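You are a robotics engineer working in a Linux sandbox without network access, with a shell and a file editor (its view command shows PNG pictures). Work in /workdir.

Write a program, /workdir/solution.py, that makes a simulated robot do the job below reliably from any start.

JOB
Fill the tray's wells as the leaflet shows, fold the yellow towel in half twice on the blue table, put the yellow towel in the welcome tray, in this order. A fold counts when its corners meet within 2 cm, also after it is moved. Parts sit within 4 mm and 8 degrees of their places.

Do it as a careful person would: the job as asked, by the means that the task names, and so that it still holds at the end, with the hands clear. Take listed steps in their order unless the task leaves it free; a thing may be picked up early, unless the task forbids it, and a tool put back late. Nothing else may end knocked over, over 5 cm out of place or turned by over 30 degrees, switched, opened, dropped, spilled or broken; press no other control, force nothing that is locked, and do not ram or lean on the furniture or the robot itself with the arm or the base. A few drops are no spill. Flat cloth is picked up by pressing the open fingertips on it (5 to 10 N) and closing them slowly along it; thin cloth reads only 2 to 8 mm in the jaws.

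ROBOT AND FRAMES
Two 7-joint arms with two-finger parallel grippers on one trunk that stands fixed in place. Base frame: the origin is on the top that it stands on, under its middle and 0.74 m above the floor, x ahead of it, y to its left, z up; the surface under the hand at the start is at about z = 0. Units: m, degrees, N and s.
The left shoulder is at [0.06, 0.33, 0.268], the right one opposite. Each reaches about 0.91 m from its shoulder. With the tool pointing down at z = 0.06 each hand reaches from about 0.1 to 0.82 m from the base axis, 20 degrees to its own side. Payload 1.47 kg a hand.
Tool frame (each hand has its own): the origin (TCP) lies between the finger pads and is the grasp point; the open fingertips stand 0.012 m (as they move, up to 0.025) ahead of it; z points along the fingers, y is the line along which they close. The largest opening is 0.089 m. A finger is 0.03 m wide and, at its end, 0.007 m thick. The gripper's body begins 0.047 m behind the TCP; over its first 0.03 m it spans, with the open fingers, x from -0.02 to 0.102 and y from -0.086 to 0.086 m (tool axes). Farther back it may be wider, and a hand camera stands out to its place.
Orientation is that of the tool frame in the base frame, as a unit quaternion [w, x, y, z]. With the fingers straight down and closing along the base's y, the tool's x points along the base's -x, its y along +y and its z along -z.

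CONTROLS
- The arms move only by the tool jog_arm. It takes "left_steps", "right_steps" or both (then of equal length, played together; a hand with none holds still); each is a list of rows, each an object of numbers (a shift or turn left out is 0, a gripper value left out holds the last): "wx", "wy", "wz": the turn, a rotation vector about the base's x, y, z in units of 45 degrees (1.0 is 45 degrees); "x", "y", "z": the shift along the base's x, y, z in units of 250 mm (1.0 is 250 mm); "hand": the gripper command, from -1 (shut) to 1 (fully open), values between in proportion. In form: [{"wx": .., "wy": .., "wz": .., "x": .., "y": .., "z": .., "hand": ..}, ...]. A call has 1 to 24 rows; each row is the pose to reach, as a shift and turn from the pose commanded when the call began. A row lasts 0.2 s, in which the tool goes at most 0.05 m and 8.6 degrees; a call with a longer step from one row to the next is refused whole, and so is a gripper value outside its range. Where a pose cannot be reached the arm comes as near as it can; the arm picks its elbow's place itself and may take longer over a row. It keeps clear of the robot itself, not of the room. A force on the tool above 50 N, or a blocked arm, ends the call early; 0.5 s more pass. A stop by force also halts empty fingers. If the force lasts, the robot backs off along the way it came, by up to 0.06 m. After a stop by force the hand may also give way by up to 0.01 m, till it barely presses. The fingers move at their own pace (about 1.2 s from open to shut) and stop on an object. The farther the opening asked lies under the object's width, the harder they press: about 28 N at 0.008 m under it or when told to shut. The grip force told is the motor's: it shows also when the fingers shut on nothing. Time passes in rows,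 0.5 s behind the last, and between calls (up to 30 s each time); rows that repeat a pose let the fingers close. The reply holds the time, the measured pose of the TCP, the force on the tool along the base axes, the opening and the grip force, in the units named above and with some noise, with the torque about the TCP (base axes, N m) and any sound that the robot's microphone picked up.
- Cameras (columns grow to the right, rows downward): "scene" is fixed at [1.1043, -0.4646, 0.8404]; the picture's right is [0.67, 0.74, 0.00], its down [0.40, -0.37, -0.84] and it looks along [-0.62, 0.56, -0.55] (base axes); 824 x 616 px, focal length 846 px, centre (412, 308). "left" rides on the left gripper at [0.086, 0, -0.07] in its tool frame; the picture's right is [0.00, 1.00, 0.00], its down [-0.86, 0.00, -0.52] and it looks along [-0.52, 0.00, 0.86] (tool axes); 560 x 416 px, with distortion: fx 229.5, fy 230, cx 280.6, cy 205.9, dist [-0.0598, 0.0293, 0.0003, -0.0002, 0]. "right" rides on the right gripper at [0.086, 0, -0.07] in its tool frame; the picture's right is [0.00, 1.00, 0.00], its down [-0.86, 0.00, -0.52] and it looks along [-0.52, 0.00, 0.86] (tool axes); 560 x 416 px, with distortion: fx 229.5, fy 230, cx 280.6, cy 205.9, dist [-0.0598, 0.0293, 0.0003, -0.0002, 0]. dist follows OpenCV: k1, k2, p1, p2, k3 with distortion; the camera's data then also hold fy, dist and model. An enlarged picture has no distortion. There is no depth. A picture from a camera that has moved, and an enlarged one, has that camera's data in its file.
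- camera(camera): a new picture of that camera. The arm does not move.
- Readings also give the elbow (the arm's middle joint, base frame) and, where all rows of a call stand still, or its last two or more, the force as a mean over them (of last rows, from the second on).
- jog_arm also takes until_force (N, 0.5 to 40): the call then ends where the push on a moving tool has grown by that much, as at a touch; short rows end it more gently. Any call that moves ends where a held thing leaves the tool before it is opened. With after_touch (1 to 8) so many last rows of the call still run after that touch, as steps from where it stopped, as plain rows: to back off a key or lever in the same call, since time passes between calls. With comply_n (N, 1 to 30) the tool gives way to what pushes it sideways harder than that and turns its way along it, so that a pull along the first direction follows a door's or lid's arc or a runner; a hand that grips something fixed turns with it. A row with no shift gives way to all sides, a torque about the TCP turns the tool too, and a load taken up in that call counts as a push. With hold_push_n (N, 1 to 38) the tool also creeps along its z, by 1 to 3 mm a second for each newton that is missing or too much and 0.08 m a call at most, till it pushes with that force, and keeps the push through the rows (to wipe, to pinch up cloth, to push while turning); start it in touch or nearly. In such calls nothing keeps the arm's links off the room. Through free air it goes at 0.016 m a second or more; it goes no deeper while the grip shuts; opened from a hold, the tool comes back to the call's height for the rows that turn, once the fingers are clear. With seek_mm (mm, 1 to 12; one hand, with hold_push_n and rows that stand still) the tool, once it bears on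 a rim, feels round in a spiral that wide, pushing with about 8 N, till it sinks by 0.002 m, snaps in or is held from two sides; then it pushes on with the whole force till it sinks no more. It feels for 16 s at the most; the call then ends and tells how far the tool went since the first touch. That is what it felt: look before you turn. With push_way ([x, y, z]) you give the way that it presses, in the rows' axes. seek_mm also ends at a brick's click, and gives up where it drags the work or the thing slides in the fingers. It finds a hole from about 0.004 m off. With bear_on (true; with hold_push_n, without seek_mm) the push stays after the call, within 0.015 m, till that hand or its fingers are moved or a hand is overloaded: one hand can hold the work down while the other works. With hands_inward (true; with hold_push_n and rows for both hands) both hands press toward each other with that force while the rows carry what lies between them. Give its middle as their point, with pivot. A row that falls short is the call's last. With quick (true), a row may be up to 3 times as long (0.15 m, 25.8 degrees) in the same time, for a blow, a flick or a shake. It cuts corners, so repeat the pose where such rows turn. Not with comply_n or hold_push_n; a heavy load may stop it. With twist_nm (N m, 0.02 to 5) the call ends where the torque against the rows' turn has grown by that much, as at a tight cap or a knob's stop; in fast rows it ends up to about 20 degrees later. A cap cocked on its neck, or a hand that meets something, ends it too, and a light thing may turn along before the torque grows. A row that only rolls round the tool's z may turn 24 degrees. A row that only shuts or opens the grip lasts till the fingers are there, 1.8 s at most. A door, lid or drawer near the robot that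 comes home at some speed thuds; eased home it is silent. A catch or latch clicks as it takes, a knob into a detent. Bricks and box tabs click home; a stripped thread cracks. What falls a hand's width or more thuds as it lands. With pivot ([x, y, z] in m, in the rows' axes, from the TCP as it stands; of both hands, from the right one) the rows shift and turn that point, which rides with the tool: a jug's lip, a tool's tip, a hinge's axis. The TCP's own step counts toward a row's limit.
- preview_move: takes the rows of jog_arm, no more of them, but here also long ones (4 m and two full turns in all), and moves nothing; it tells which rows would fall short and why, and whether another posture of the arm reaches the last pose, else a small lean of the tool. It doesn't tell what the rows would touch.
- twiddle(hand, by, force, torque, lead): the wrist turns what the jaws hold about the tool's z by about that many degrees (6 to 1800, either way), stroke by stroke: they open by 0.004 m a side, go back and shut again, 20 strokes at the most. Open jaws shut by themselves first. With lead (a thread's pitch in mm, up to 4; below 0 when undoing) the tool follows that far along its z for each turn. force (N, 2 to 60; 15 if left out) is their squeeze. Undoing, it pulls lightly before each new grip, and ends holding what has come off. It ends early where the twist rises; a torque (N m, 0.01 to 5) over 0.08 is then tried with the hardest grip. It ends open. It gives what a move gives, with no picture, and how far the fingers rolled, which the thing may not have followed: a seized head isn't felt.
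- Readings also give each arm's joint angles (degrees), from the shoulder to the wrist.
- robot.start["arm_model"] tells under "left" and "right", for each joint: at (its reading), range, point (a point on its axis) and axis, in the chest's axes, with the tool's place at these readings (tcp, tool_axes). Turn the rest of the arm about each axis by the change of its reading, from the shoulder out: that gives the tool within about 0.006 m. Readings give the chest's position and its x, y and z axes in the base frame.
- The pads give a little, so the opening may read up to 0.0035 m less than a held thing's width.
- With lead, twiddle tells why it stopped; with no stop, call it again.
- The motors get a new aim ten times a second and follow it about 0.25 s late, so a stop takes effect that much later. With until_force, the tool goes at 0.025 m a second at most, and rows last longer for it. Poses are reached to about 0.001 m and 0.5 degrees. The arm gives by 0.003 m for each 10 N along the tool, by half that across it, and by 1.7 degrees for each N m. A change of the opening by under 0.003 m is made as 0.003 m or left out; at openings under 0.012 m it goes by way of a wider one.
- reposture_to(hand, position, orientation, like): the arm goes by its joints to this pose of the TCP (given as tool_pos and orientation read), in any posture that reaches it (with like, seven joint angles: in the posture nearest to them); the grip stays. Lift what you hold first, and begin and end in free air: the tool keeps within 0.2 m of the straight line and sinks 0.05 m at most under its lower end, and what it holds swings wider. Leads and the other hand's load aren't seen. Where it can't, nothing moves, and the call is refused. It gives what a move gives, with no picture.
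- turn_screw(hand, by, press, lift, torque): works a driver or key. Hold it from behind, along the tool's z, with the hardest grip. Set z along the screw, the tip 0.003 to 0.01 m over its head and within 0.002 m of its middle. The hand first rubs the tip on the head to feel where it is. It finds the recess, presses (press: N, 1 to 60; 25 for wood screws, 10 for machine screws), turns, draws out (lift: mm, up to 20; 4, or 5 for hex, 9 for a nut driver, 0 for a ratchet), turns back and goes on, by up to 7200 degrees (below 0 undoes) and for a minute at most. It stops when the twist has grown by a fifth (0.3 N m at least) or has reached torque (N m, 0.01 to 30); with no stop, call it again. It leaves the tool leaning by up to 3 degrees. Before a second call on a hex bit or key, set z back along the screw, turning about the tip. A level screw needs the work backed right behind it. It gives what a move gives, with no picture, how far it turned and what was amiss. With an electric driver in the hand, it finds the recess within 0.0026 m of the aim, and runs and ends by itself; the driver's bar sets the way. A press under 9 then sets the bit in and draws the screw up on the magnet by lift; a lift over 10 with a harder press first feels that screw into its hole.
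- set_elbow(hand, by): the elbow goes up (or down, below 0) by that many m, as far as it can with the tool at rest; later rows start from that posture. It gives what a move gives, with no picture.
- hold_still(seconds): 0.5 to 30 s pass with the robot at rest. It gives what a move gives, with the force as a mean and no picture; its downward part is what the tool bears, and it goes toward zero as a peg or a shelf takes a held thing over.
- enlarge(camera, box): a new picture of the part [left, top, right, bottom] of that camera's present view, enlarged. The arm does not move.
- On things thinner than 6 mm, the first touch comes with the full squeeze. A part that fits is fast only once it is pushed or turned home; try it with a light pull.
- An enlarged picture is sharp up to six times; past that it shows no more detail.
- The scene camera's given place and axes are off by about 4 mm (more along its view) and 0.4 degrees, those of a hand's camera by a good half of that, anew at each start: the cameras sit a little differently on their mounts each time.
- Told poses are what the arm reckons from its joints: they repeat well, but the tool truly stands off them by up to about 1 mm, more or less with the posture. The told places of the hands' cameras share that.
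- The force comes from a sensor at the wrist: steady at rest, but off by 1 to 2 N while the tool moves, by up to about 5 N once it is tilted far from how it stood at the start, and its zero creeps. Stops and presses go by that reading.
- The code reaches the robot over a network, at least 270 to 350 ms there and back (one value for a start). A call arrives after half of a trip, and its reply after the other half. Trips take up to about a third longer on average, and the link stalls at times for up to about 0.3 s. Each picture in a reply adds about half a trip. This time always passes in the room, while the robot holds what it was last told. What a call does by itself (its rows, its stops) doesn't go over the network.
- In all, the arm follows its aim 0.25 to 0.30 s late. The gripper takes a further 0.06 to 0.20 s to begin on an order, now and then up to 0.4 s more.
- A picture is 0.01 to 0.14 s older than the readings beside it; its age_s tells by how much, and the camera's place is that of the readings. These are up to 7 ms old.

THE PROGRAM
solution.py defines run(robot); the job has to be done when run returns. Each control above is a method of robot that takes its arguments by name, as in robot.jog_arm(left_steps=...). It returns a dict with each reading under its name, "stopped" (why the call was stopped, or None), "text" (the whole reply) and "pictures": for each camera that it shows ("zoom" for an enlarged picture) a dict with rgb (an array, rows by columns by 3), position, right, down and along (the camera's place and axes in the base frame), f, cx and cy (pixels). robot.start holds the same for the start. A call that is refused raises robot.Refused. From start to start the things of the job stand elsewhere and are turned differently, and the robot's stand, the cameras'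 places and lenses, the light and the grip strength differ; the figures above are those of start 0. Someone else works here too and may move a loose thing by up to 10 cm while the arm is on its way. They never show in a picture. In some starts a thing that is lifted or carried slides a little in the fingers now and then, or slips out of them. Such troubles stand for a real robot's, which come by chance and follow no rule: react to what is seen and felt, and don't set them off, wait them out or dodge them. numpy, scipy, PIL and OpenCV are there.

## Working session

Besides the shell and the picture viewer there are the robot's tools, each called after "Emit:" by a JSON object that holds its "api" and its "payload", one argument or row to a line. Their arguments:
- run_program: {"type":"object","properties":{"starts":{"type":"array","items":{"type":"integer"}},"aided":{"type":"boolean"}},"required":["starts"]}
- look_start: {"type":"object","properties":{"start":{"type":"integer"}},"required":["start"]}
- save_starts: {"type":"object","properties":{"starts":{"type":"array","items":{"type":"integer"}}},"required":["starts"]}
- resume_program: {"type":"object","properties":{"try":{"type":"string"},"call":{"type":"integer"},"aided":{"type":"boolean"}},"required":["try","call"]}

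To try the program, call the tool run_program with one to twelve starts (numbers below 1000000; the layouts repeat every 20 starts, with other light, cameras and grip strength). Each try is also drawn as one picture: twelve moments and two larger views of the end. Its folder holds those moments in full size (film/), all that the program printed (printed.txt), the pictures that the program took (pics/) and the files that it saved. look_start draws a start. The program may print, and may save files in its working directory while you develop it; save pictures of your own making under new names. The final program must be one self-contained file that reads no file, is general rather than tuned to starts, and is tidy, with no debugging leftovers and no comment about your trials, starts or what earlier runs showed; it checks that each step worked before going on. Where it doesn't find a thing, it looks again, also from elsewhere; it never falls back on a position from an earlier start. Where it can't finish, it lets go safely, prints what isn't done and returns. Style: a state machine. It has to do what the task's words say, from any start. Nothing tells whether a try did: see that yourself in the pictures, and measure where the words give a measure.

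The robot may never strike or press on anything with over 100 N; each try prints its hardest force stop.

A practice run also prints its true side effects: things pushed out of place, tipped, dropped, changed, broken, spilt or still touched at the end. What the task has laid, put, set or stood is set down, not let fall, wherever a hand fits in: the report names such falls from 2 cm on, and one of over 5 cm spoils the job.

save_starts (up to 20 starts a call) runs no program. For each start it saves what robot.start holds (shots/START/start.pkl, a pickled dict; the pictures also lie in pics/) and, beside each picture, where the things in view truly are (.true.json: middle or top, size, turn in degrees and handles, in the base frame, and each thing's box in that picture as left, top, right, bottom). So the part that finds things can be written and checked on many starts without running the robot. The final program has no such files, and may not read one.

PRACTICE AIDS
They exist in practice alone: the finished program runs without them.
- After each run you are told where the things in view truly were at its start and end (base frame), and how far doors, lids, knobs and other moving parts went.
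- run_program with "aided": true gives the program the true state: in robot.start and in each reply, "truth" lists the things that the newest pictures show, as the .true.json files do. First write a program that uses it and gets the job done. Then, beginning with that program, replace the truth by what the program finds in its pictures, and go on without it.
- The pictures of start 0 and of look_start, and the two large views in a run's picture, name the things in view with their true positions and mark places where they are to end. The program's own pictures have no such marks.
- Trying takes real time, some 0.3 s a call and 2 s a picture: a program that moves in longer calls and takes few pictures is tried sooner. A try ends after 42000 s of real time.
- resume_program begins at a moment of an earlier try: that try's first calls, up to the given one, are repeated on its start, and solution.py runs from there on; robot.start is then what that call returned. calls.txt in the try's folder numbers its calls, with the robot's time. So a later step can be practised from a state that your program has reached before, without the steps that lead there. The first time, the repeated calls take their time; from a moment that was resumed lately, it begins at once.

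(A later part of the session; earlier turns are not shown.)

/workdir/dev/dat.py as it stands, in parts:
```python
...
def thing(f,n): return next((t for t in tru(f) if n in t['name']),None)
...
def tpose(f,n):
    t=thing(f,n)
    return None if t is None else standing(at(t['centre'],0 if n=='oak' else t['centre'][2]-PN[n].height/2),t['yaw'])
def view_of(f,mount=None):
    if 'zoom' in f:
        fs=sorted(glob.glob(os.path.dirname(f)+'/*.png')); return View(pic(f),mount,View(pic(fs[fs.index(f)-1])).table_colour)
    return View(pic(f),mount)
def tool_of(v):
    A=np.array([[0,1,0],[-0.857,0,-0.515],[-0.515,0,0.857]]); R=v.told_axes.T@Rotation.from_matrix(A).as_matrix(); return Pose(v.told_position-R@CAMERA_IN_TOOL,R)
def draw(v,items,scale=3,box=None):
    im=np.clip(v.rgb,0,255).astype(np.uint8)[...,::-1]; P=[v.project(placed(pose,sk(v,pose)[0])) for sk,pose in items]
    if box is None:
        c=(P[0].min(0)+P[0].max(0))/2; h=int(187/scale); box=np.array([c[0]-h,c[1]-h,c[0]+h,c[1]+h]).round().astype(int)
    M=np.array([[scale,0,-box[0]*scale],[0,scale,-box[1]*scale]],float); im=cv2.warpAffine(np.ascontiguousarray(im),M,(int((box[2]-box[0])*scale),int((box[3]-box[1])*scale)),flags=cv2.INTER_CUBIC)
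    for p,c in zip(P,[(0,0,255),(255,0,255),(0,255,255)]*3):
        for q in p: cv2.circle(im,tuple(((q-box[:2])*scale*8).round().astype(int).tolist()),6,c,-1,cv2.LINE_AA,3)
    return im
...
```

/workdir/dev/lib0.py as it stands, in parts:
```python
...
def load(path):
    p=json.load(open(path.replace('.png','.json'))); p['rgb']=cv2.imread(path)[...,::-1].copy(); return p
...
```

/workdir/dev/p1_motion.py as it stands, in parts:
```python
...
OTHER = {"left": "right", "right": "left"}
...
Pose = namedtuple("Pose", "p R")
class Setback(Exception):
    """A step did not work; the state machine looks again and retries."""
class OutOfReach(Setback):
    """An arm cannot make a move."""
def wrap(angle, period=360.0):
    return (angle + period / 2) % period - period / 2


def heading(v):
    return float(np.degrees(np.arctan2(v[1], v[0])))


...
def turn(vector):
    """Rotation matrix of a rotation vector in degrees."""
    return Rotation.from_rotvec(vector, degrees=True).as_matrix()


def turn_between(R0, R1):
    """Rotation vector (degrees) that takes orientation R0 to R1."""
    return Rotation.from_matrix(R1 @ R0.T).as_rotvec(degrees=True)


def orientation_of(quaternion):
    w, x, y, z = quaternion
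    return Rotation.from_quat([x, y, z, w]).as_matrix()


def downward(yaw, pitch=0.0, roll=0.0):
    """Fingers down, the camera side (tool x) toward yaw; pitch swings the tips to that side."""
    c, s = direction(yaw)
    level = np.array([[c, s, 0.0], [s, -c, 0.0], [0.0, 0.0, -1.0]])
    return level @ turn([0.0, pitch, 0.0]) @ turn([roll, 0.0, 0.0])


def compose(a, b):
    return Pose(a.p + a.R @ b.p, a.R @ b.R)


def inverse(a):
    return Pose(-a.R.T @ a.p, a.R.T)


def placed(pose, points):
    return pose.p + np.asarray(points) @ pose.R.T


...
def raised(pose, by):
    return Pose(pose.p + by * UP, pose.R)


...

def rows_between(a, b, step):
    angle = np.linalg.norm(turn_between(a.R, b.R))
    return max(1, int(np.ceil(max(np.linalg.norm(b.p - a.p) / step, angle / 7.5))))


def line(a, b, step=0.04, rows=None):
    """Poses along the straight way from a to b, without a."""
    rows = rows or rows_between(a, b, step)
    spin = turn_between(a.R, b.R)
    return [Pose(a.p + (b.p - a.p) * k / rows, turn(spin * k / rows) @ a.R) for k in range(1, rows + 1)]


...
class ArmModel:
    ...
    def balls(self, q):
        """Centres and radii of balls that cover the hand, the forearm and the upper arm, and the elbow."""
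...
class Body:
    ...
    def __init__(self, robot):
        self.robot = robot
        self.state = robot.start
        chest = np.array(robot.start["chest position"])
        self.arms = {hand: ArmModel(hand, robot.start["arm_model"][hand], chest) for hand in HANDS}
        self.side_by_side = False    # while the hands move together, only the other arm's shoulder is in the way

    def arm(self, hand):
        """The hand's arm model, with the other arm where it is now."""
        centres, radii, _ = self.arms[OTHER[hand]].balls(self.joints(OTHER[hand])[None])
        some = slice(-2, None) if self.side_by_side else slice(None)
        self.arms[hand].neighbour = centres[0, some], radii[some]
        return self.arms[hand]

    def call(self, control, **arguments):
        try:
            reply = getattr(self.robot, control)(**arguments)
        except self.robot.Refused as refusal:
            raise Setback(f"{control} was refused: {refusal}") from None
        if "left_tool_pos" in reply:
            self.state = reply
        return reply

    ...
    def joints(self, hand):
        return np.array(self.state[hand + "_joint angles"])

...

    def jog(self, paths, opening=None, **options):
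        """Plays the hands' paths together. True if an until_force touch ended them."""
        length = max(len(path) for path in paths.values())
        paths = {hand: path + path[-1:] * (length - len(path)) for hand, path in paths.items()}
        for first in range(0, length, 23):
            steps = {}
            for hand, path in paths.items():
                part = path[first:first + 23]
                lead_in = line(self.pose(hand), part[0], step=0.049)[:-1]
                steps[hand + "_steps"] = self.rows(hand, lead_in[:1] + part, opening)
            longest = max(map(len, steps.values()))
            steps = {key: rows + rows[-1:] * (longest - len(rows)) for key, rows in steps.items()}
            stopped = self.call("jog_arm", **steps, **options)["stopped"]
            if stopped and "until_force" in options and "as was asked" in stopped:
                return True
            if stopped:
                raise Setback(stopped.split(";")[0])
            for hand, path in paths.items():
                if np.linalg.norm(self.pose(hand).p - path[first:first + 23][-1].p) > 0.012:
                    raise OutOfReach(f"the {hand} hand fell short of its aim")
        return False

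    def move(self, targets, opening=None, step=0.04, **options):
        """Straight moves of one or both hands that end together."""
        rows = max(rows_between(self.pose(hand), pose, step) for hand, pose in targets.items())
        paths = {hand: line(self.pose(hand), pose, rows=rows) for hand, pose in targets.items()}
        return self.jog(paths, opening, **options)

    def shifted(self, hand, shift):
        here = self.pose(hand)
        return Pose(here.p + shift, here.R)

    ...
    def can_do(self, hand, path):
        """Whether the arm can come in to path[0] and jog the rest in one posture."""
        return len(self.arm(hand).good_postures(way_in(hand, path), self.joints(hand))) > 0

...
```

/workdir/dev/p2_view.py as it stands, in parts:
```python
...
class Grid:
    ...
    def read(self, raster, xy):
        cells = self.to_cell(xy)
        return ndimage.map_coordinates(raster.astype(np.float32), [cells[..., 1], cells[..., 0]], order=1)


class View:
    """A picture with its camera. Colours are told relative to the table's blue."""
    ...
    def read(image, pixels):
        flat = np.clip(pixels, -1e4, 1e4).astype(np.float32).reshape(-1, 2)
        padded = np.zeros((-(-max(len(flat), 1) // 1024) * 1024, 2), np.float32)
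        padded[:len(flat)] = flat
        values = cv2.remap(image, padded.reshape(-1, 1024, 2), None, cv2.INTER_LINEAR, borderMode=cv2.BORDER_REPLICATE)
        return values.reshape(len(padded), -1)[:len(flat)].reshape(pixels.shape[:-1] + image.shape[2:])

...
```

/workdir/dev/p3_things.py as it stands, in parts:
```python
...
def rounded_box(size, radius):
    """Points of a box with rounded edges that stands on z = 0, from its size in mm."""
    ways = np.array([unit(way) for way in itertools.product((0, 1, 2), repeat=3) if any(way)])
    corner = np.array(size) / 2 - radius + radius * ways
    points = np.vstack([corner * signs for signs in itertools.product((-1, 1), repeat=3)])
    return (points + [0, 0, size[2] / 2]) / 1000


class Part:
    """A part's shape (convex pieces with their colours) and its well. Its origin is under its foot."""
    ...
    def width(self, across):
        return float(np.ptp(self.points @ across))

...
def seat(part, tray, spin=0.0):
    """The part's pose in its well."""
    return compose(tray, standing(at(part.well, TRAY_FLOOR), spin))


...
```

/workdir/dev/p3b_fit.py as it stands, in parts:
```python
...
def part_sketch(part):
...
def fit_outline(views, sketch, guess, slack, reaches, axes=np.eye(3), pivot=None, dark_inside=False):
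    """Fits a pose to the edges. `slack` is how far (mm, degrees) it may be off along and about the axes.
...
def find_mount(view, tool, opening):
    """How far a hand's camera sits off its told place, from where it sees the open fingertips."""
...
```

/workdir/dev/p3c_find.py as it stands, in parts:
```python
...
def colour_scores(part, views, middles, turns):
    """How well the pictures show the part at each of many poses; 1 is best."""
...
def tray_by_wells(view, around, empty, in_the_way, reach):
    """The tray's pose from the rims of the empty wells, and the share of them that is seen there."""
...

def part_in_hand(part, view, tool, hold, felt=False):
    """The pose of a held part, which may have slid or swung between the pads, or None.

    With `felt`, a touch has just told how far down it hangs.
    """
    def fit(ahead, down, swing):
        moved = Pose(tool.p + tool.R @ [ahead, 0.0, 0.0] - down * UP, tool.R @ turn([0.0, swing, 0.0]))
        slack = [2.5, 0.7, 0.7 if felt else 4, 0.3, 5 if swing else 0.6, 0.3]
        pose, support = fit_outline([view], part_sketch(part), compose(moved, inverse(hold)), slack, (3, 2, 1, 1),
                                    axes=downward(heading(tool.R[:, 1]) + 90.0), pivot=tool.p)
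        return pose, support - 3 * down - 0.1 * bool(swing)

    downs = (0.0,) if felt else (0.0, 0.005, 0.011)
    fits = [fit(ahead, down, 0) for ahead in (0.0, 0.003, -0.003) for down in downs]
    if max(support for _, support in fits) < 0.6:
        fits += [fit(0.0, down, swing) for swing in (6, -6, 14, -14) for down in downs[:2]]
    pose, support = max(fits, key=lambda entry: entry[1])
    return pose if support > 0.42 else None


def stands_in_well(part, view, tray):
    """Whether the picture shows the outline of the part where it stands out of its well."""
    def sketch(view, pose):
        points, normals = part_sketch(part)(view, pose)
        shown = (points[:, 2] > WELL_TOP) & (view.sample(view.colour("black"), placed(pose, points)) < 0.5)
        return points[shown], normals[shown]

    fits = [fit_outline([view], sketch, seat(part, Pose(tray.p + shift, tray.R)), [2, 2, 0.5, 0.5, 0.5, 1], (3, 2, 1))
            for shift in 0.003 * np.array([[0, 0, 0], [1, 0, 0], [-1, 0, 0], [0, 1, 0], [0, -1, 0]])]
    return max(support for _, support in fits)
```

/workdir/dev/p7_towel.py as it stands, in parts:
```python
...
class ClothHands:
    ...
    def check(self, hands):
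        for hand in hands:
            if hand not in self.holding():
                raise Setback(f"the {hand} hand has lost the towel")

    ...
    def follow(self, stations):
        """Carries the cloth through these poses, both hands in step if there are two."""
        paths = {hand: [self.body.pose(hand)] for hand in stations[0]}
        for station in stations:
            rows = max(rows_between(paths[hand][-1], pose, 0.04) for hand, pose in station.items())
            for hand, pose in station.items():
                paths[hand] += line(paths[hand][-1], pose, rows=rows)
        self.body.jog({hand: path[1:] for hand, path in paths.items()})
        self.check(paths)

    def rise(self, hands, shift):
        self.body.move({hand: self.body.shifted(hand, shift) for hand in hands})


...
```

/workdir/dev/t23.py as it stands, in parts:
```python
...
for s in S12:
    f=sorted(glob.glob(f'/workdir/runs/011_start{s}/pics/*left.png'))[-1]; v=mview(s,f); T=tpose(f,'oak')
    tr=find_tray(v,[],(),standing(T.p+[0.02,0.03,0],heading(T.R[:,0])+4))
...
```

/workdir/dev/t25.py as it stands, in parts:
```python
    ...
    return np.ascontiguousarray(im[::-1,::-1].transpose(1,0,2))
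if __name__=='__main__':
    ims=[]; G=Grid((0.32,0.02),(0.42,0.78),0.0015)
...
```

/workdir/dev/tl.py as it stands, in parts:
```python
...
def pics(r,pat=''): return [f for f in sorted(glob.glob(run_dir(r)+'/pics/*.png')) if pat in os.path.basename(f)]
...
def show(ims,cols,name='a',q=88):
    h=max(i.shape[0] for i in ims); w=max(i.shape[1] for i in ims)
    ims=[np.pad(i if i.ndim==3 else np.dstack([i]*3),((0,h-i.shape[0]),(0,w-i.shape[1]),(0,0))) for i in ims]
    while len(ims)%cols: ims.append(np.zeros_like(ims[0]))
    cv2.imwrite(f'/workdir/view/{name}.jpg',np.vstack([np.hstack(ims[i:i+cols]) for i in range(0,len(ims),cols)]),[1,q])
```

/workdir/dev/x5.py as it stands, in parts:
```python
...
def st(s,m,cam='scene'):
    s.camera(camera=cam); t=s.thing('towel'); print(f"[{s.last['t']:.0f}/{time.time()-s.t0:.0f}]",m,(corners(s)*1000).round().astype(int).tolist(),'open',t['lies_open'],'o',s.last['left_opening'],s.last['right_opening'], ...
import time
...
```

View /workdir/view/a.jpg

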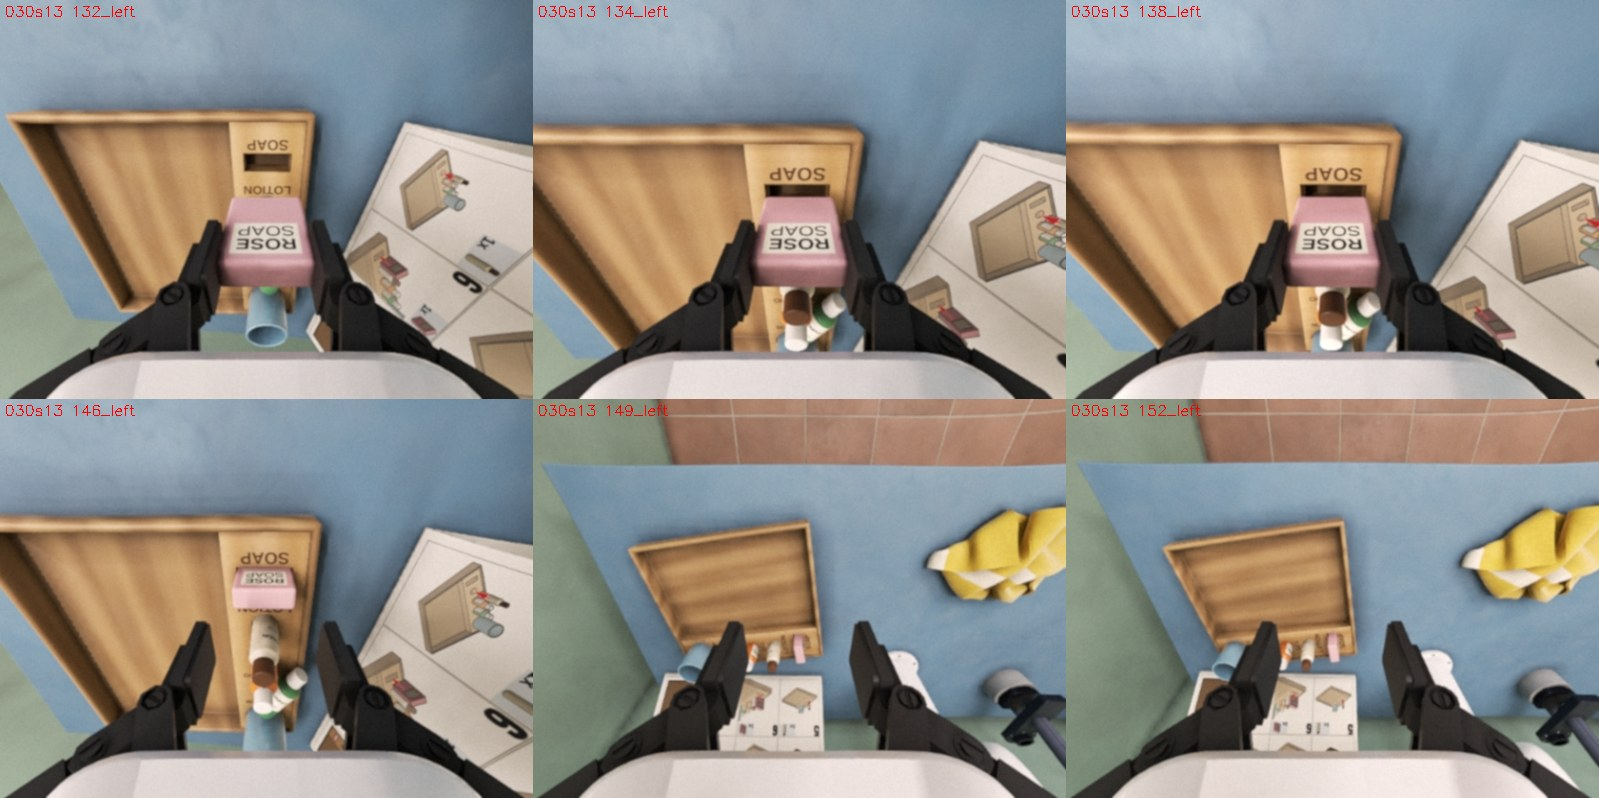

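```bash
cd /workdir/dev; sed -n '53,68p' ../runs/030_start13/log.txt | cut -c1-260; ls ../runs/030_start13/pics | grep png | tr '\n' ' '; python3 - <<'EOF'
from dat import *
for f in pics('030_start13')[3:]:
    t=thing(f,'shampoo')
    if t: print(os.path.basename(f),t['centre'],t['tilt'],(thing(f,'oak') or {}).get('centre'))
EOF
```

```text
# SEAT 46
47 t=80/264 preview_move {'left_steps': 24}  every row is in reach
48 t=86/285 jog_arm {'left_steps': 22}  |l [0.159, 0.7369, 0.1747] o=0.03 F=[-0.2, -0.5, -0.5] e=0.05
49 t=86/288 camera {'camera': 'left'} 
50 t=88/296 jog_arm {'left_steps': 3}  |l [0.1593, 0.7382, 0.1108] o=0.03 F=[0.3, 0.1, -0.6] e=0.08
51 t=88/298 camera {'camera': 'left'} 
52 t=90/303 jog_arm {'left_steps': 1}  |l [0.1581, 0.7402, 0.1181] o=0.03 F=[0.3, -0.1, -0.6] e=0.07
53 t=92/311 jog_arm {'left_steps': 2, 'until_force': 3}  |l [0.1583, 0.7413, 0.0911] o=0.03 F=[0.5, -0.4, 0.2] e=0.09 stopped in row 2 (left hand): the force on the tool changed by as much as was asked; the commanded pose now lies on the row's line, as far alo
54 t=93/316 jog_arm {'left_steps': 1, 'until_force': 7}  |l [0.1587, 0.7416, 0.0911] o=0.03 F=[0.4, -0.2, 0.2] e=0.09 stopped in row 1 (left hand): the force on the tool changed by as much as was asked; the commanded pose now lies on the row's line, as far alo
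55 t=94/321 jog_arm {'left_steps': 1}  |l [0.158, 0.7409, 0.091] o=0.0423 F=[0.5, 0.0, -0.2] e=0.09
56 t=96/324 jog_arm {'left_steps': 2}  |l [0.1583, 0.7409, 0.1405] o=0.0423 F=[0.7, -0.1, 0.0] e=0.06
57 t=96/326 camera {'camera': 'left'} 
58 t=96/327 preview_move {'left_steps': 12}  every row is in reach
59 t=100/335 jog_arm {'left_steps': 11}  |l [0.4302, 0.5797, 0.3194] o=0.0423 F=[0.2, 0.2, -0.4] e=0.08
60 t=100/337 camera {'camera': 'left'} 
# CHOOSE 60
000_left.png 000_right.png 000_scene.png 011_left.png 012_right.png 017_left.png 021_left.png 032_left.png 034_left.png 039_left.png 045_left.png 049_left.png 053_left.png 063_left.png 065_left.png 072_left.png 076_left.png 080_left.png 089_left.png 091_left.png 097_left.png 102_left.png 112_left.png 114_left.png 120_left.png 123_left.png 132_left.png 134_left.png 138_left.png 146_left.png 149_left.png 152_left.png 011_left.png [0.325, -0.061, 0.039] 0 [0.267, 0.703, 0.017]
012_right.png [0.325, -0.061, 0.039] 0 [0.267, 0.703, 0.017]
017_left.png [0.325, -0.061, 0.039] 0 [0.267, 0.703, 0.017]
021_left.png [0.325, -0.061, 0.039] 0 [0.267, 0.703, 0.017]
032_left.png [0.325, -0.061, 0.039] 0 [0.267, 0.703, 0.017]
034_left.png [0.325, -0.061, 0.039] 0 [0.267, 0.703, 0.017]
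039_left.png [0.325, -0.061, 0.039] 0 [0.267, 0.703, 0.017]
045_left.png [0.325, -0.061, 0.039] 0 [0.267, 0.703, 0.017]
049_left.png [0.325, -0.061, 0.039] 0 [0.267, 0.703, 0.017]
053_left.png [0.325, -0.061, 0.039] 0 [0.267, 0.703, 0.017]
063_left.png [0.16, 0.738, 0.153] 0 [0.267, 0.703, 0.017]
065_left.png [0.159, 0.739, 0.089] 0 [0.267, 0.703, 0.017]
072_left.png [0.156, 0.711, 0.045] 90 [0.267, 0.703, 0.017]
076_left.png [0.156, 0.711, 0.045] 90 [0.267, 0.703, 0.017]
080_left.png [0.156, 0.711, 0.045] 90 [0.267, 0.703, 0.017]
089_left.png [0.156, 0.711, 0.045] 90 [0.267, 0.703, 0.017]
091_left.png [0.148, 0.717, 0.046] 90 [0.267, 0.703, 0.017]
097_left.png [0.139, 0.72, 0.045] 90 [0.267, 0.703, 0.017]
102_left.png [0.139, 0.72, 0.045] 90 [0.267, 0.703, 0.017]
112_left.png [0.139, 0.72, 0.045] 90 [0.267, 0.703, 0.017]
114_left.png [0.139, 0.72, 0.045] 90 [0.267, 0.703, 0.017]
120_left.png [0.139, 0.72, 0.045] 90 [0.267, 0.703, 0.017]
123_left.png [0.139, 0.72, 0.045] 90 [0.267, 0.703, 0.017]
132_left.png [0.139, 0.72, 0.045] 90 [0.267, 0.703, 0.017]
134_left.png [0.139, 0.72, 0.045] 90 [0.267, 0.703, 0.017]
138_left.png [0.139, 0.72, 0.045] 90 [0.267, 0.703, 0.017]
146_left.png [0.14, 0.72, 0.046] 90 [0.268, 0.701, 0.017]
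149_left.png [0.14, 0.72, 0.046] 90 [0.268, 0.701, 0.017]
152_left.png [0.14, 0.72, 0.046] 90 [0.268, 0.701, 0.017]
```

```bash
cd /workdir/dev; grep -B7 -A2 REFUSED ../runs/030_start16/log.txt | cut -c1-200; echo; sed -n '1,30p' ../runs/030_start3/log.txt | grep -v preview | cut -c1-130 | sed -n '8,20p'; python3 - <<'EOF'
from dat import *
import re
# per SEAT: number of until_force=3 descents, seeks
for d in sorted(glob.glob('/workdir/runs/030_*')):
    L=open(d+'/log.txt').read().split('# ')
    print(d[-8:],[ (b.count("'until_force': 3"),b.count('seek_mm'),b.count("'until_force': 7")) for b in L if b.startswith('SEAT')])
EOF
```

```text
64 t=117/405 camera {'camera': 'left'} 
65 t=120/410 jog_arm {'left_steps': 1}  |l [0.2916, -0.2299, 0.1252] o=0.0499 F=[0.3, -0.3, 0.0] e=0.20
66 t=124/419 jog_arm {'left_steps': 2, 'until_force': 6}  |l [0.2914, -0.2285, 0.0561] o=0.0499 F=[0.3, -0.3, -0.5] e=0.21
67 t=126/424 jog_arm {'left_steps': 1}  |l [0.2916, -0.2285, 0.0563] o=0.0281 F=[0.4, -0.3, -0.5] e=0.21
68 t=128/432 jog_arm {'left_steps': 8}  |l [0.2918, -0.2285, 0.1709] o=0.0281 F=[0.2, 0.1, -0.8] e=0.19
# SEAT 68
69 t=128/434 preview_move {'left_steps': 24}  every row is in reach
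70 jog_arm {'left_steps': 23} REFUSED row 4 steps farther than a row can; nothing moved
# RECOVER 70
71 t=131/439 hold_still {'seconds': 0.5} 

13 t=18/68 camera {'camera': 'right'} 
16 t=22/80 jog_arm {'left_steps': 12, 'right_steps': 12}  |l [0.4293, 0.2202, 0.3198] o=0.0888 F=[0.1, 0.3, -0.1] e=0.07 |r [0.329
17 t=22/82 camera {'camera': 'left'} 
# CHOOSE 17
# SEARCH 17
19 t=27/96 jog_arm {'left_steps': 3}  |l [0.4305, 0.1, 0.3198] o=0.0888 F=[0.2, -0.4, 0.6] e=0.13
20 t=27/97 camera {'camera': 'left'} 
22 t=34/113 jog_arm {'left_steps': 11}  |l [0.4299, 0.5798, 0.3202] o=0.0888 F=[0.2, 0.0, 0.2] e=0.08
24 t=39/126 jog_arm {'right_steps': 16}  |r [0.4476, -0.0685, 0.1998] o=0.0888 F=[-0.2, -0.3, 0.0] e=0.14
25 t=39/128 camera {'camera': 'right'} 
# CHOOSE 25
26 t=43/140 jog_arm {'right_steps': 2}  |r [0.4476, -0.0687, 0.2593] o=0.0888 F=[0.0, 0.0, 0.1] e=0.12
0_start1 [(1, 0, 0), (1, 0, 0), (1, 0, 0), (1, 0, 0), (2, 0, 0)]
_start13 [(2, 0, 0), (1, 0, 1), (1, 0, 0), (1, 0, 0), (2, 1, 0)]
_start15 [(1, 0, 0), (1, 0, 0), (1, 0, 0), (1, 0, 0), (1, 0, 0)]
_start16 [(1, 0, 0), (1, 0, 0), (0, 0, 0), (1, 0, 0), (1, 0, 0), (2, 1, 0)]
_start18 [(1, 0, 0), (1, 0, 0), (1, 0, 0), (1, 0, 0), (0, 0, 0), (2, 0, 0)]
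_start19 [(1, 0, 0), (1, 0, 0), (1, 0, 0), (1, 0, 0), (1, 0, 0)]
0_start3 [(2, 0, 0), (1, 0, 0)]
0_start7 [(1, 0, 0), (1, 0, 0), (1, 0, 0), (2, 0, 0)]
```

```bash
cd /workdir/dev; python3 - <<'EOF'
p='p1_motion.py'; s=open(p).read()
old=s[s.index("    def jog(self, paths"):s.index("    def move(self, targets")]
new='''    def jog(self, paths, opening=None, step=0.048, **options):
        """Plays the hands' paths together, in rows no longer than `step`. True if an until_force touch ended them."""
        fine = {hand: [self.pose(hand)] for hand in paths}
        for k in range(max(map(len, paths.values()))):
            aims = {hand: path[min(k, len(path) - 1)] for hand, path in paths.items()}
            rows = max(rows_between(fine[hand][-1], pose, step, 8.0) for hand, pose in aims.items())
            for hand, pose in aims.items():
                fine[hand] += line(fine[hand][-1], pose, rows=rows)
        for first in range(1, max(map(len, fine.values())), 24):
            parts = {hand: path[first:first + 24] for hand, path in fine.items()}
            steps = {hand + "_steps": self.rows(hand, part, opening, fine[hand][first - 1]) for hand, part in parts.items()}
            stopped = self.call("jog_arm", **steps, **options)["stopped"]
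            if stopped and "until_force" in options and "as was asked" in stopped:
                return True
            if stopped:
                raise Setback(stopped.split(";")[0])
            for hand, part in parts.items():
                if np.linalg.norm(self.pose(hand).p - part[-1].p) > 0.012:
                    raise OutOfReach(f"the {hand} hand fell short of its aim")
        return False

'''
s=s.replace(old,new)
old=s[s.index("    def move(self, targets"):s.index("    def shifted(self")]
new='''    def move(self, targets, opening=None, step=0.04, **options):
        """Straight moves of one or both hands that end together."""
        return self.jog({hand: [pose] for hand, pose in targets.items()}, opening, step, **options)

'''
s=s.replace(old,new)
s=s.replace('''def rows_between(a, b, step):
    angle = np.linalg.norm(turn_between(a.R, b.R))
    return max(1, int(np.ceil(max(np.linalg.norm(b.p - a.p) / step, angle / 7.5))))''','''def rows_between(a, b, step, swing=7.5):
    angle = np.linalg.norm(turn_between(a.R, b.R))
    return max(1, int(np.ceil(max(np.linalg.norm(b.p - a.p) / step, angle / swing))))''')
s=s.replace('''    def arm(self, hand):
        """The hand's arm model, with the other arm where it is now."""
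        centres, radii, _ = self.arms[OTHER[hand]].balls(self.joints(OTHER[hand])[None])
        some = slice(-2, None) if self.side_by_side else slice(None)''','''    def arm(self, hand, alone=False):
        """The hand's arm model, with the other arm where it is now, or with only its shoulder."""
        centres, radii, _ = self.arms[OTHER[hand]].balls(self.joints(OTHER[hand])[None])
        some = slice(-2, None) if alone or self.side_by_side else slice(None)''')
s=s.replace('''        """Whether the arm can come in to path[0] and jog the rest in one posture."""
        return len(self.arm(hand).good_postures''','''        """Whether the arm can come in to path[0] and jog the rest in one posture, once the other is out of the way."""
        return len(self.arm(hand, alone=True).good_postures''')
open(p,'w').write(s)
p='p7_towel.py'; s=open(p).read()
old=s[s.index("        paths = {hand: [self.body.pose(hand)] for hand in stations[0]}"):s.index("    def rise(self")]
new='''        self.body.jog({hand: [station[hand] for station in stations] for hand in stations[0]}, step=0.04)
        self.check(stations[0])

'''
s=s.replace(old,new); open(p,'w').write(s)
EOF
cat > t27.py <<'EOF'
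from dat import *
import time,sys
def mounts_for(s,_c={}):
    if s not in _c:
        st=pickle.load(open(f'/workdir/starts/{s}.pkl','rb')); v=View(st['pictures']['left'])
        _c[s]=np.r_[find_mount(v,Pose(np.array(st['left_tool_pos']),orientation_of(st['left_orientation'])),st['left_opening'])[0],0,0,0]
    return _c[s]
def held_pics(runs=('011','030')):
    out=[]
    for r in runs:
        for d in sorted(glob.glob(f'/workdir/runs/{r}_*')):
            s=int(d.split('start')[1])
            for f in sorted(glob.glob(d+'/pics/*left.png')):
                for p in PARTS:
                    t=thing(f,p.name)
                    if t and t['centre'][2]-p.height/2>0.025 and t['tilt']<2 and t['centre'][1]>0.35:
                        c=json.load(open(f.replace('.png','.json')))
                        if np.linalg.norm(np.array(c['position'])-t['centre'])<0.16: out.append((s,f,p))
    return out
if __name__=='__main__':
    H=held_pics(); print(len(H)); t0=time.time(); E={p.name:[] for p in PARTS}; rng=np.random.default_rng(0)
    for s,f,p in H:
        v=view_of(f,mounts_for(s)); tool=tool_of(v); P=tpose(f,p.name)
        sl=rng.choice([0,0,0.004,0.008,0.013])
        hold=compose(inverse(raised(P,sl)),tool)
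        q=part_in_hand(p,v,tool,hold)
        if q is None: print('none',s,os.path.basename(f),p.name,sl); continue
        e=downward(heading(tool.R[:,1])+90).T@(q.p-P.p)*1000; E[p.name].append(e)
        if abs(e[2])>3.5: print(s,f[14:17],os.path.basename(f),p.name,sl,e.round(1))
    for n,e in E.items(): print(n,len(e),np.median(e,0).round(1),np.std(e,0).round(1))
    print(time.time()-t0)
EOF
python3 t27.py
```

```text
176
2 011 053_left.png shampoo 0.013 [-0.2 -0.4 -8. ]
2 011 069_left.png gel 0.013 [-4.9  0.1 -6.5]
tumbler 35 [1.1 0.2 0.1] [1.4 0.7 1.3]
shampoo 39 [0.5 0.4 0.3] [1.2 0.7 1.5]
gel 33 [0.3 0.1 0.2] [1.3 0.7 1.3]
lotion 33 [0.6 0.3 0.4] [1.2 0.8 1. ]
soap 36 [1.  0.1 0.8] [1.3 0.8 0.8]
24.861855506896973
```

```bash
cd /workdir/dev; cat > t28.py <<'EOF'
from t27 import *
ims=[]
for s,f,n in ((13,'030_start13/pics/063_left.png','shampoo'),(13,'030_start13/pics/065_left.png','shampoo'),(2,'011_start2/pics/053_left.png','shampoo'),(2,'011_start2/pics/069_left.png','gel')):
    f='/workdir/runs/'+f; p=PN[n]; v=view_of(f,mounts_for(s)); tool=tool_of(v); P=tpose(f,n); out=[]
    for d in (-0.007,-0.003,0,0.003,0.007,0.011,0.015):
        q,su=fit_outline([v],part_sketch(p),raised(P,-d),[2.5,0.7,4,0.3,0.6,0.3],(3,2,1,1),axes=downward(heading(tool.R[:,1])+90),pivot=tool.p)
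        c=colour_scores(p,[v],placed(q,[p.middle]),q.R[None])[0]
        out.append('%.0f:%.1f %.2f %.2f'%(d*1000,(P.p-q.p)[2]*1000,su,c))
        if d in(0,0.011): ims.append(draw(v,[(part_sketch(p),q)],scale=2))
    print(n,' | '.join(out))
show(ims,4)
EOF
python3 t28.py
```

```text
shampoo -7:-6.9 0.42 0.62 | -3:-2.3 0.44 0.74 | 0:0.7 0.75 0.80 | 3:0.8 0.76 0.80 | 7:7.2 0.51 0.78 | 11:12.8 0.48 0.71 | 15:15.8 0.38 0.63
shampoo -7:-6.6 0.53 0.65 | -3:-2.7 0.49 0.78 | 0:0.7 0.77 0.78 | 3:0.7 0.76 0.78 | 7:9.8 0.53 0.76 | 11:13.1 0.41 0.67 | 15:16.2 0.43 0.59
shampoo -7:-6.2 0.43 0.51 | -3:-2.1 0.42 0.50 | 0:-0.2 0.41 0.57 | 3:3.2 0.39 0.64 | 7:6.9 0.39 0.64 | 11:11.1 0.40 0.57 | 15:14.9 0.37 0.43
gel -7:-6.1 0.46 0.61 | -3:-5.1 0.37 0.58 | 0:-0.1 0.76 0.66 | 3:4.1 0.52 0.72 | 7:8.3 0.52 0.62 | 11:11.9 0.52 0.58 | 15:15.1 0.49 0.57
```

View /workdir/view/a.jpg

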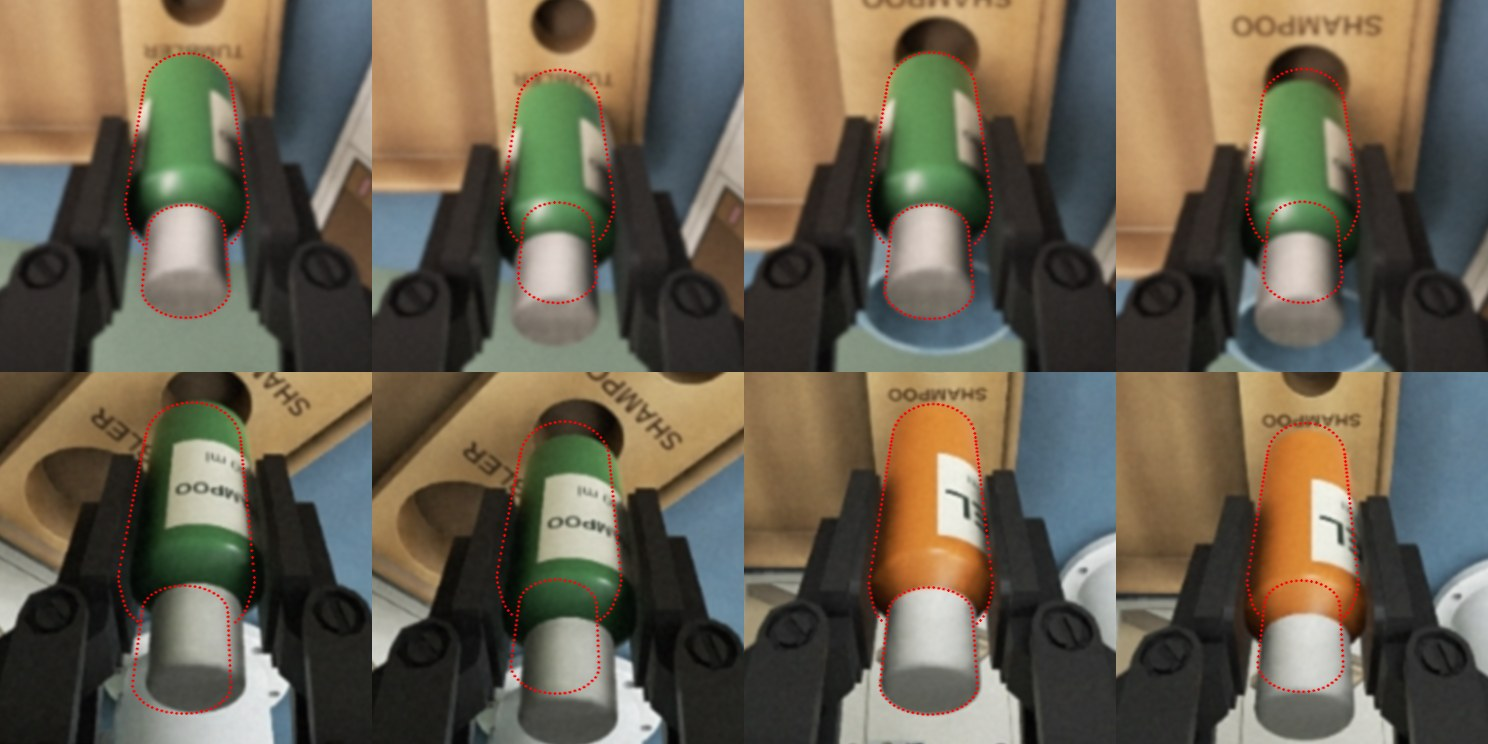

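```bash
cd /workdir/dev; cat > t29.py <<'EOF'
from t27 import *
names=[p.name for p in PARTS]
H=[h for h in held_pics() if h[2].name in('soap',) and thing(h[1],h[2].name)['centre'][2]-h[2].height/2<0.07]
for s,f,p in H:
    v=view_of(f,mounts_for(s)); tool=tool_of(v); P=tpose(f,p.name); T=tpose(f,'oak'); k=PARTS.index(p)
    q=part_in_hand(p,v,tool,compose(inverse(P),tool))
    way=[(p,q)]+[(o,seat(o,T)) for o in PARTS[:k]]
    tr,sw=tray_by_wells(v,T,PARTS[k:k+2],way,0.003)
    A=downward(heading(tool.R[:,1])+90)
    d=(q.p-seat(p,tr).p)-(P.p-seat(p,T).p)
    print(s,f[14:17],os.path.basename(f)[:3],'foot %.3f'%P.p[2],'diff',(A.T@d*1000).round(1),'part',(A.T@(q.p-P.p)*1000).round(1),'tray yaw err %.1f'%wrap(heading(tr.R[:,0])-heading(T.R[:,0])),'true rel yaw %.0f'%wrap(heading(P.R[:,0])-heading(T.R[:,0]),180),'true off',(A.T@(P.p-seat(p,T).p)*1000).round(1)[:2],round(sw,2),'w',round(p.width(P.R.T@tool.R[:,1]),3))
EOF
python3 t29.py; for s in 1 13 16 18; do awk '/# SEAT/{b=""} {b=b"\n"$0} END{print b}' ../runs/030_start$s/log.txt | grep -E "until_force|seek" | cut -c1-150 | sed -E "s/'left_steps': [0-9]+, //"; done
```

```text
0 011 113 foot 0.044 diff [-0.7  0.1  0.2] part [0.9 1.1 0.4] tray yaw err 0.1 true rel yaw 0 true off [ 1.  -0.7] 0.99 w 0.048
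10 011 152 foot 0.045 diff [-0.9 -0.5  1.8] part [-0.6 -1.   2. ] tray yaw err -0.3 true rel yaw 0 true off [2.7 1.3] 0.98 w 0.049
11 011 113 foot 0.045 diff [-0.6 -0.1  1.2] part [0.1 1.5 1.4] tray yaw err -0.2 true rel yaw 0 true off [2.1 0.2] 1.0 w 0.048
14 011 112 foot 0.046 diff [-0.7 -0.7  1.5] part [-0.7  0.4  1.7] tray yaw err 0.0 true rel yaw 0 true off [3.6 0.9] 1.0 w 0.048
17 011 121 foot 0.044 diff [ 0.1 -2.7  0.3] part [1.4 0.1 0.3] tray yaw err 0.2 true rel yaw 0 true off [-1.  -0.9] 0.44 w 0.049
2 011 125 foot 0.045 diff [-0.7 -0.3  0.2] part [ 2.3  1.  -0. ] tray yaw err -0.3 true rel yaw 0 true off [-0.1  0.1] 1.0 w 0.049
4 011 115 foot 0.041 diff [ 1.1 -0.5  0.1] part [ 1.6 -0.4  0.1] tray yaw err 0.2 true rel yaw 0 true off [ 1.5 -0.3] 1.0 w 0.049
6 011 099 foot 0.044 diff [ 0.  -0.5  0.6] part [ 0.9 -0.2  0.6] tray yaw err 0.1 true rel yaw 0 true off [ 1.1 -0.9] 1.0 w 0.048
8 011 148 foot 0.038 diff [-1.   0.3  0.3] part [ 2.3 -0.4  0.5] tray yaw err 0.0 true rel yaw 0 true off [-1.8  0.2] 0.96 w 0.048
9 011 105 foot 0.046 diff [-0.9 -0.4  1.3] part [2.  0.3 1.2] tray yaw err 0.4 true rel yaw 0 true off [ 0.4 -2.2] 0.97 w 0.019
1 030 126 foot 0.046 diff [-1.2  0.4  0.5] part [-1.6  0.9  0.7] tray yaw err -0.3 true rel yaw 0 true off [ 1.  -0.8] 1.0 w 0.049
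1 030 130 foot 0.045 diff [-1.4  0.5  0.5] part [-1.7  1.   0.6] tray yaw err -0.0 true rel yaw 0 true off [1.2 0.2] 1.0 w 0.049
13 030 134 foot 0.047 diff [-0.9  0.6  1.1] part [ 0.3 -0.8  1.4] tray yaw err 0.5 true rel yaw 1 true off [1.6 0.6] 1.0 w 0.049
13 030 138 foot 0.045 diff [-2.1  0.6  1.6] part [-0.8 -0.8  1.9] tray yaw err 0.4 true rel yaw 1 true off [ 1.9 -1.4] 1.0 w 0.049
15 030 149 foot 0.045 diff [-0.4  1.2  0.7] part [2.2 0.7 0.6] tray yaw err 0.1 true rel yaw 0 true off [ 1.2 -1.1] 1.0 w 0.048
16 030 161 foot 0.047 diff [-2.  -1.1  2. ] part [-1.4 -0.3  2.1] tray yaw err 0.3 true rel yaw 0 true off [1.7 1.6] 0.98 w 0.048
16 030 165 foot 0.046 diff [-1.7 -0.5  2.1] part [-1.3  0.2  2.4] tray yaw err 0.4 true rel yaw 0 true off [2.5 0.4] 1.0 w 0.049
18 030 242 foot 0.044 diff [-0.1  1.   0.4] part [1.7 1.3 0.4] tray yaw err 0.9 true rel yaw 0 true off [-0.1 -1.7] 1.0 w 0.049
18 030 246 foot 0.045 diff [ 0.5  0.6 -0.4] part [ 2.2  0.7 -0.3] tray yaw err 0.9 true rel yaw 0 true off [-0.3 -0.7] 1.0 w 0.049
19 030 150 foot 0.045 diff [ 0.6 -0.4  0.7] part [1.2 0.6 0.8] tray yaw err -0.5 true rel yaw 0 true off [-1.6  0.6] 1.0 w 0.049
103 t=191/581 jog_arm {'until_force': 3}  |l [0.3308, 0.5529, 0.0846] o=0.0489 F=[0.3, -0.1, -0.1] e=0.07 stopped in row 1 (left hand
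107 t=196/598 jog_arm {'until_force': 3}  |l [0.3305, 0.5528, 0.0606] o=0.0489 F=[0.0, -0.1, 0.3] e=0.09 stopped in row 2 (left hand)
110 t=192/614 jog_arm {'until_force': 3}  |l [0.1805, 0.5763, 0.0899] o=0.0488 F=[0.5, 0.1, 0.1] e=0.01 stopped in row 1 (left hand):
114 t=197/631 jog_arm {'until_force': 3}  |l [0.1791, 0.5759, 0.0894] o=0.0488 F=[0.4, 0.0, 0.0] e=0.01 stopped in row 1 (left hand):
115 t=216/726 jog_arm {'hold_push_n': 8, 'seek_mm': 4, 'push_way': [0, 0, -1]}  |l [0.1792, 0.5769, 0.063] o=0.0488 F=[1.2, 1.2, 7.7]
133 t=242/773 jog_arm {'until_force': 3}  |l [0.1165, 0.5758, 0.0846] o=0.0487 F=[0.6, -0.1, -0.7] e=-0.03 stopped in row 1 (left han
137 t=247/790 jog_arm {'until_force': 3}  |l [0.1168, 0.5775, 0.0845] o=0.0487 F=[0.3, 0.0, -0.5] e=-0.03 stopped in row 1 (left hand
138 t=252/811 jog_arm {'hold_push_n': 8, 'seek_mm': 4, 'push_way': [0, 0, -1]}  |l [0.1183, 0.5761, 0.0603] o=0.0487 F=[0.4, -0.9, 0.
207 t=362/1131 jog_arm {'until_force': 3}  |l [0.1343, 0.6661, 0.0845] o=0.0488 F=[-0.3, -0.3, -1.0] e=0.05 stopped in row 1 (left ha
211 t=367/1150 jog_arm {'until_force': 3}  |l [0.1345, 0.6669, 0.0609] o=0.0488 F=[-0.5, -0.8, 0.5] e=0.06 stopped in row 2 (left han
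```

```bash
cd /workdir/dev; python3 - <<'EOF'
p='p3c_find.py'; s=open(p).read()
old=s[s.index("def part_in_hand"):s.index("def stands_in_well")]
new='''def part_in_hand(part, view, tool, hold, felt=False):
    """The pose of a held part, which may have slid or swung between the pads, or None.

    With `felt`, a touch has just told how far down it hangs.
    """
    downs = (0.0,) if felt else (0.0, 0.004, -0.004, 0.008, 0.012, -0.008, 0.016)
    trials = [(ahead, down, 0) for ahead in (0.0, 0.003, -0.003) for down in downs]
    trials += [(0.0, down, swing) for swing in (6, -6, 14, -14, 22, -22) for down in downs[:4]]
    best, best_support = None, 0.56
    for count, (ahead, down, swing) in enumerate(trials):
        moved = Pose(tool.p + tool.R @ [ahead, 0.0, 0.0] - down * UP, tool.R @ turn([0.0, swing, 0.0]))
        slack = [2.5, 1.0, 0.7 if felt else 4, 0.6, 5 if swing else 0.6, 0.3]
        pose, support = fit_outline([view], part_sketch(part), compose(moved, inverse(hold)), slack, (3, 2, 1, 1),
                                    axes=downward(heading(tool.R[:, 1]) + 90.0), pivot=tool.p)
        support -= 2 * abs(down) + 0.08 * bool(swing)
        if support > best_support:
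            best, best_support = pose, support
        if best_support > 0.7 and count >= 3 * len(downs) - 1:
            break
    return best


'''
s=s.replace(old,new); open(p,'w').write(s)
EOF
python3 t27.py; cat > t30.py <<'EOF'
from t27 import *
H=[h for h in held_pics() if h[2].name in('soap',) and thing(h[1],h[2].name)['centre'][2]-h[2].height/2<0.07]
D=[]
for s,f,p in H:
    v=view_of(f,mounts_for(s)); tool=tool_of(v); P=tpose(f,p.name); T=tpose(f,'oak')
    tr,sw=tray_by_wells(v,T,[p],[(p,P)]+[(o,seat(o,T)) for o in PARTS[:4]],0.003)
    if sw>0.9: D.append((v,tool,P,T,tr))
for size,r in (((48.4,18.9,61.3),2.2),((48.4,18.9,61.3),3.5),((48.4,18.0,61.3),2.2),((48.4,18.9,62.3),2.2),((48.4,18.0,62),2.2),((48.4,17.4,62),2.2),((48.8,18.6,62),3.5)):
    p=Part("soap", [(rounded_box(size, r), "pink")], 0.055, -0.1099, (0.0256, 0.0106), 180); E=[]
    for v,tool,P,T,tr in D:
        A=downward(heading(tool.R[:,1])+90)
        q,su=fit_outline([v],part_sketch(p),P,[2.5,1,4,0.6,0.6,0.3],(3,2,1,1),axes=A,pivot=tool.p)
        E.append([*(A.T@((q.p-seat(p,tr).p)-(P.p-seat(p,T).p))*1000),su])
    print(size,r,np.mean(E,0).round(2),np.std(E,0).round(2))
EOF
python3 t30.py
```

```text
176
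none 2 053_left.png shampoo 0.013
2 011 069_left.png gel 0.013 [ 6.2  0.9 -7.1]
2 011 091_left.png lotion 0.008 [6.4 1.6 6.6]
none 3 082_left.png shampoo 0.004
tumbler 35 [0.9 0.3 0.1] [1.2 0.8 0.9]
shampoo 37 [0.6 0.6 0.3] [0.9 0.7 0.7]
gel 33 [0.4 0.2 0.2] [1.3 0.7 1.4]
lotion 33 [0.3 0.2 0.6] [1.4 0.8 1.4]
soap 36 [1.  0.2 0.8] [1.3 0.8 0.8]
58.30609679222107
(48.4, 18.9, 61.3) 2.2 [-0.61  0.06  0.72  0.8 ] [0.8  0.66 0.77 0.12]
(48.4, 18.9, 61.3) 3.5 [ 0.18 -0.15 -0.18  0.78] [1.31 0.56 0.68 0.11]
(48.4, 18.0, 61.3) 2.2 [-0.16 -0.09  0.29  0.79] [1.18 0.58 0.74 0.12]
(48.4, 18.9, 62.3) 2.2 [-1.47  0.05  1.58  0.75] [1.   0.63 0.93 0.17]
(48.4, 18.0, 62) 2.2 [-0.49 -0.01  0.99  0.77] [1.03 0.56 0.67 0.14]
(48.4, 17.4, 62) 2.2 [-0.5  -0.14  0.87  0.76] [1.36 0.64 0.64 0.12]
(48.8, 18.6, 62) 3.5 [-0.38 -0.11  0.61  0.76] [1.46 0.63 0.73 0.14]
```

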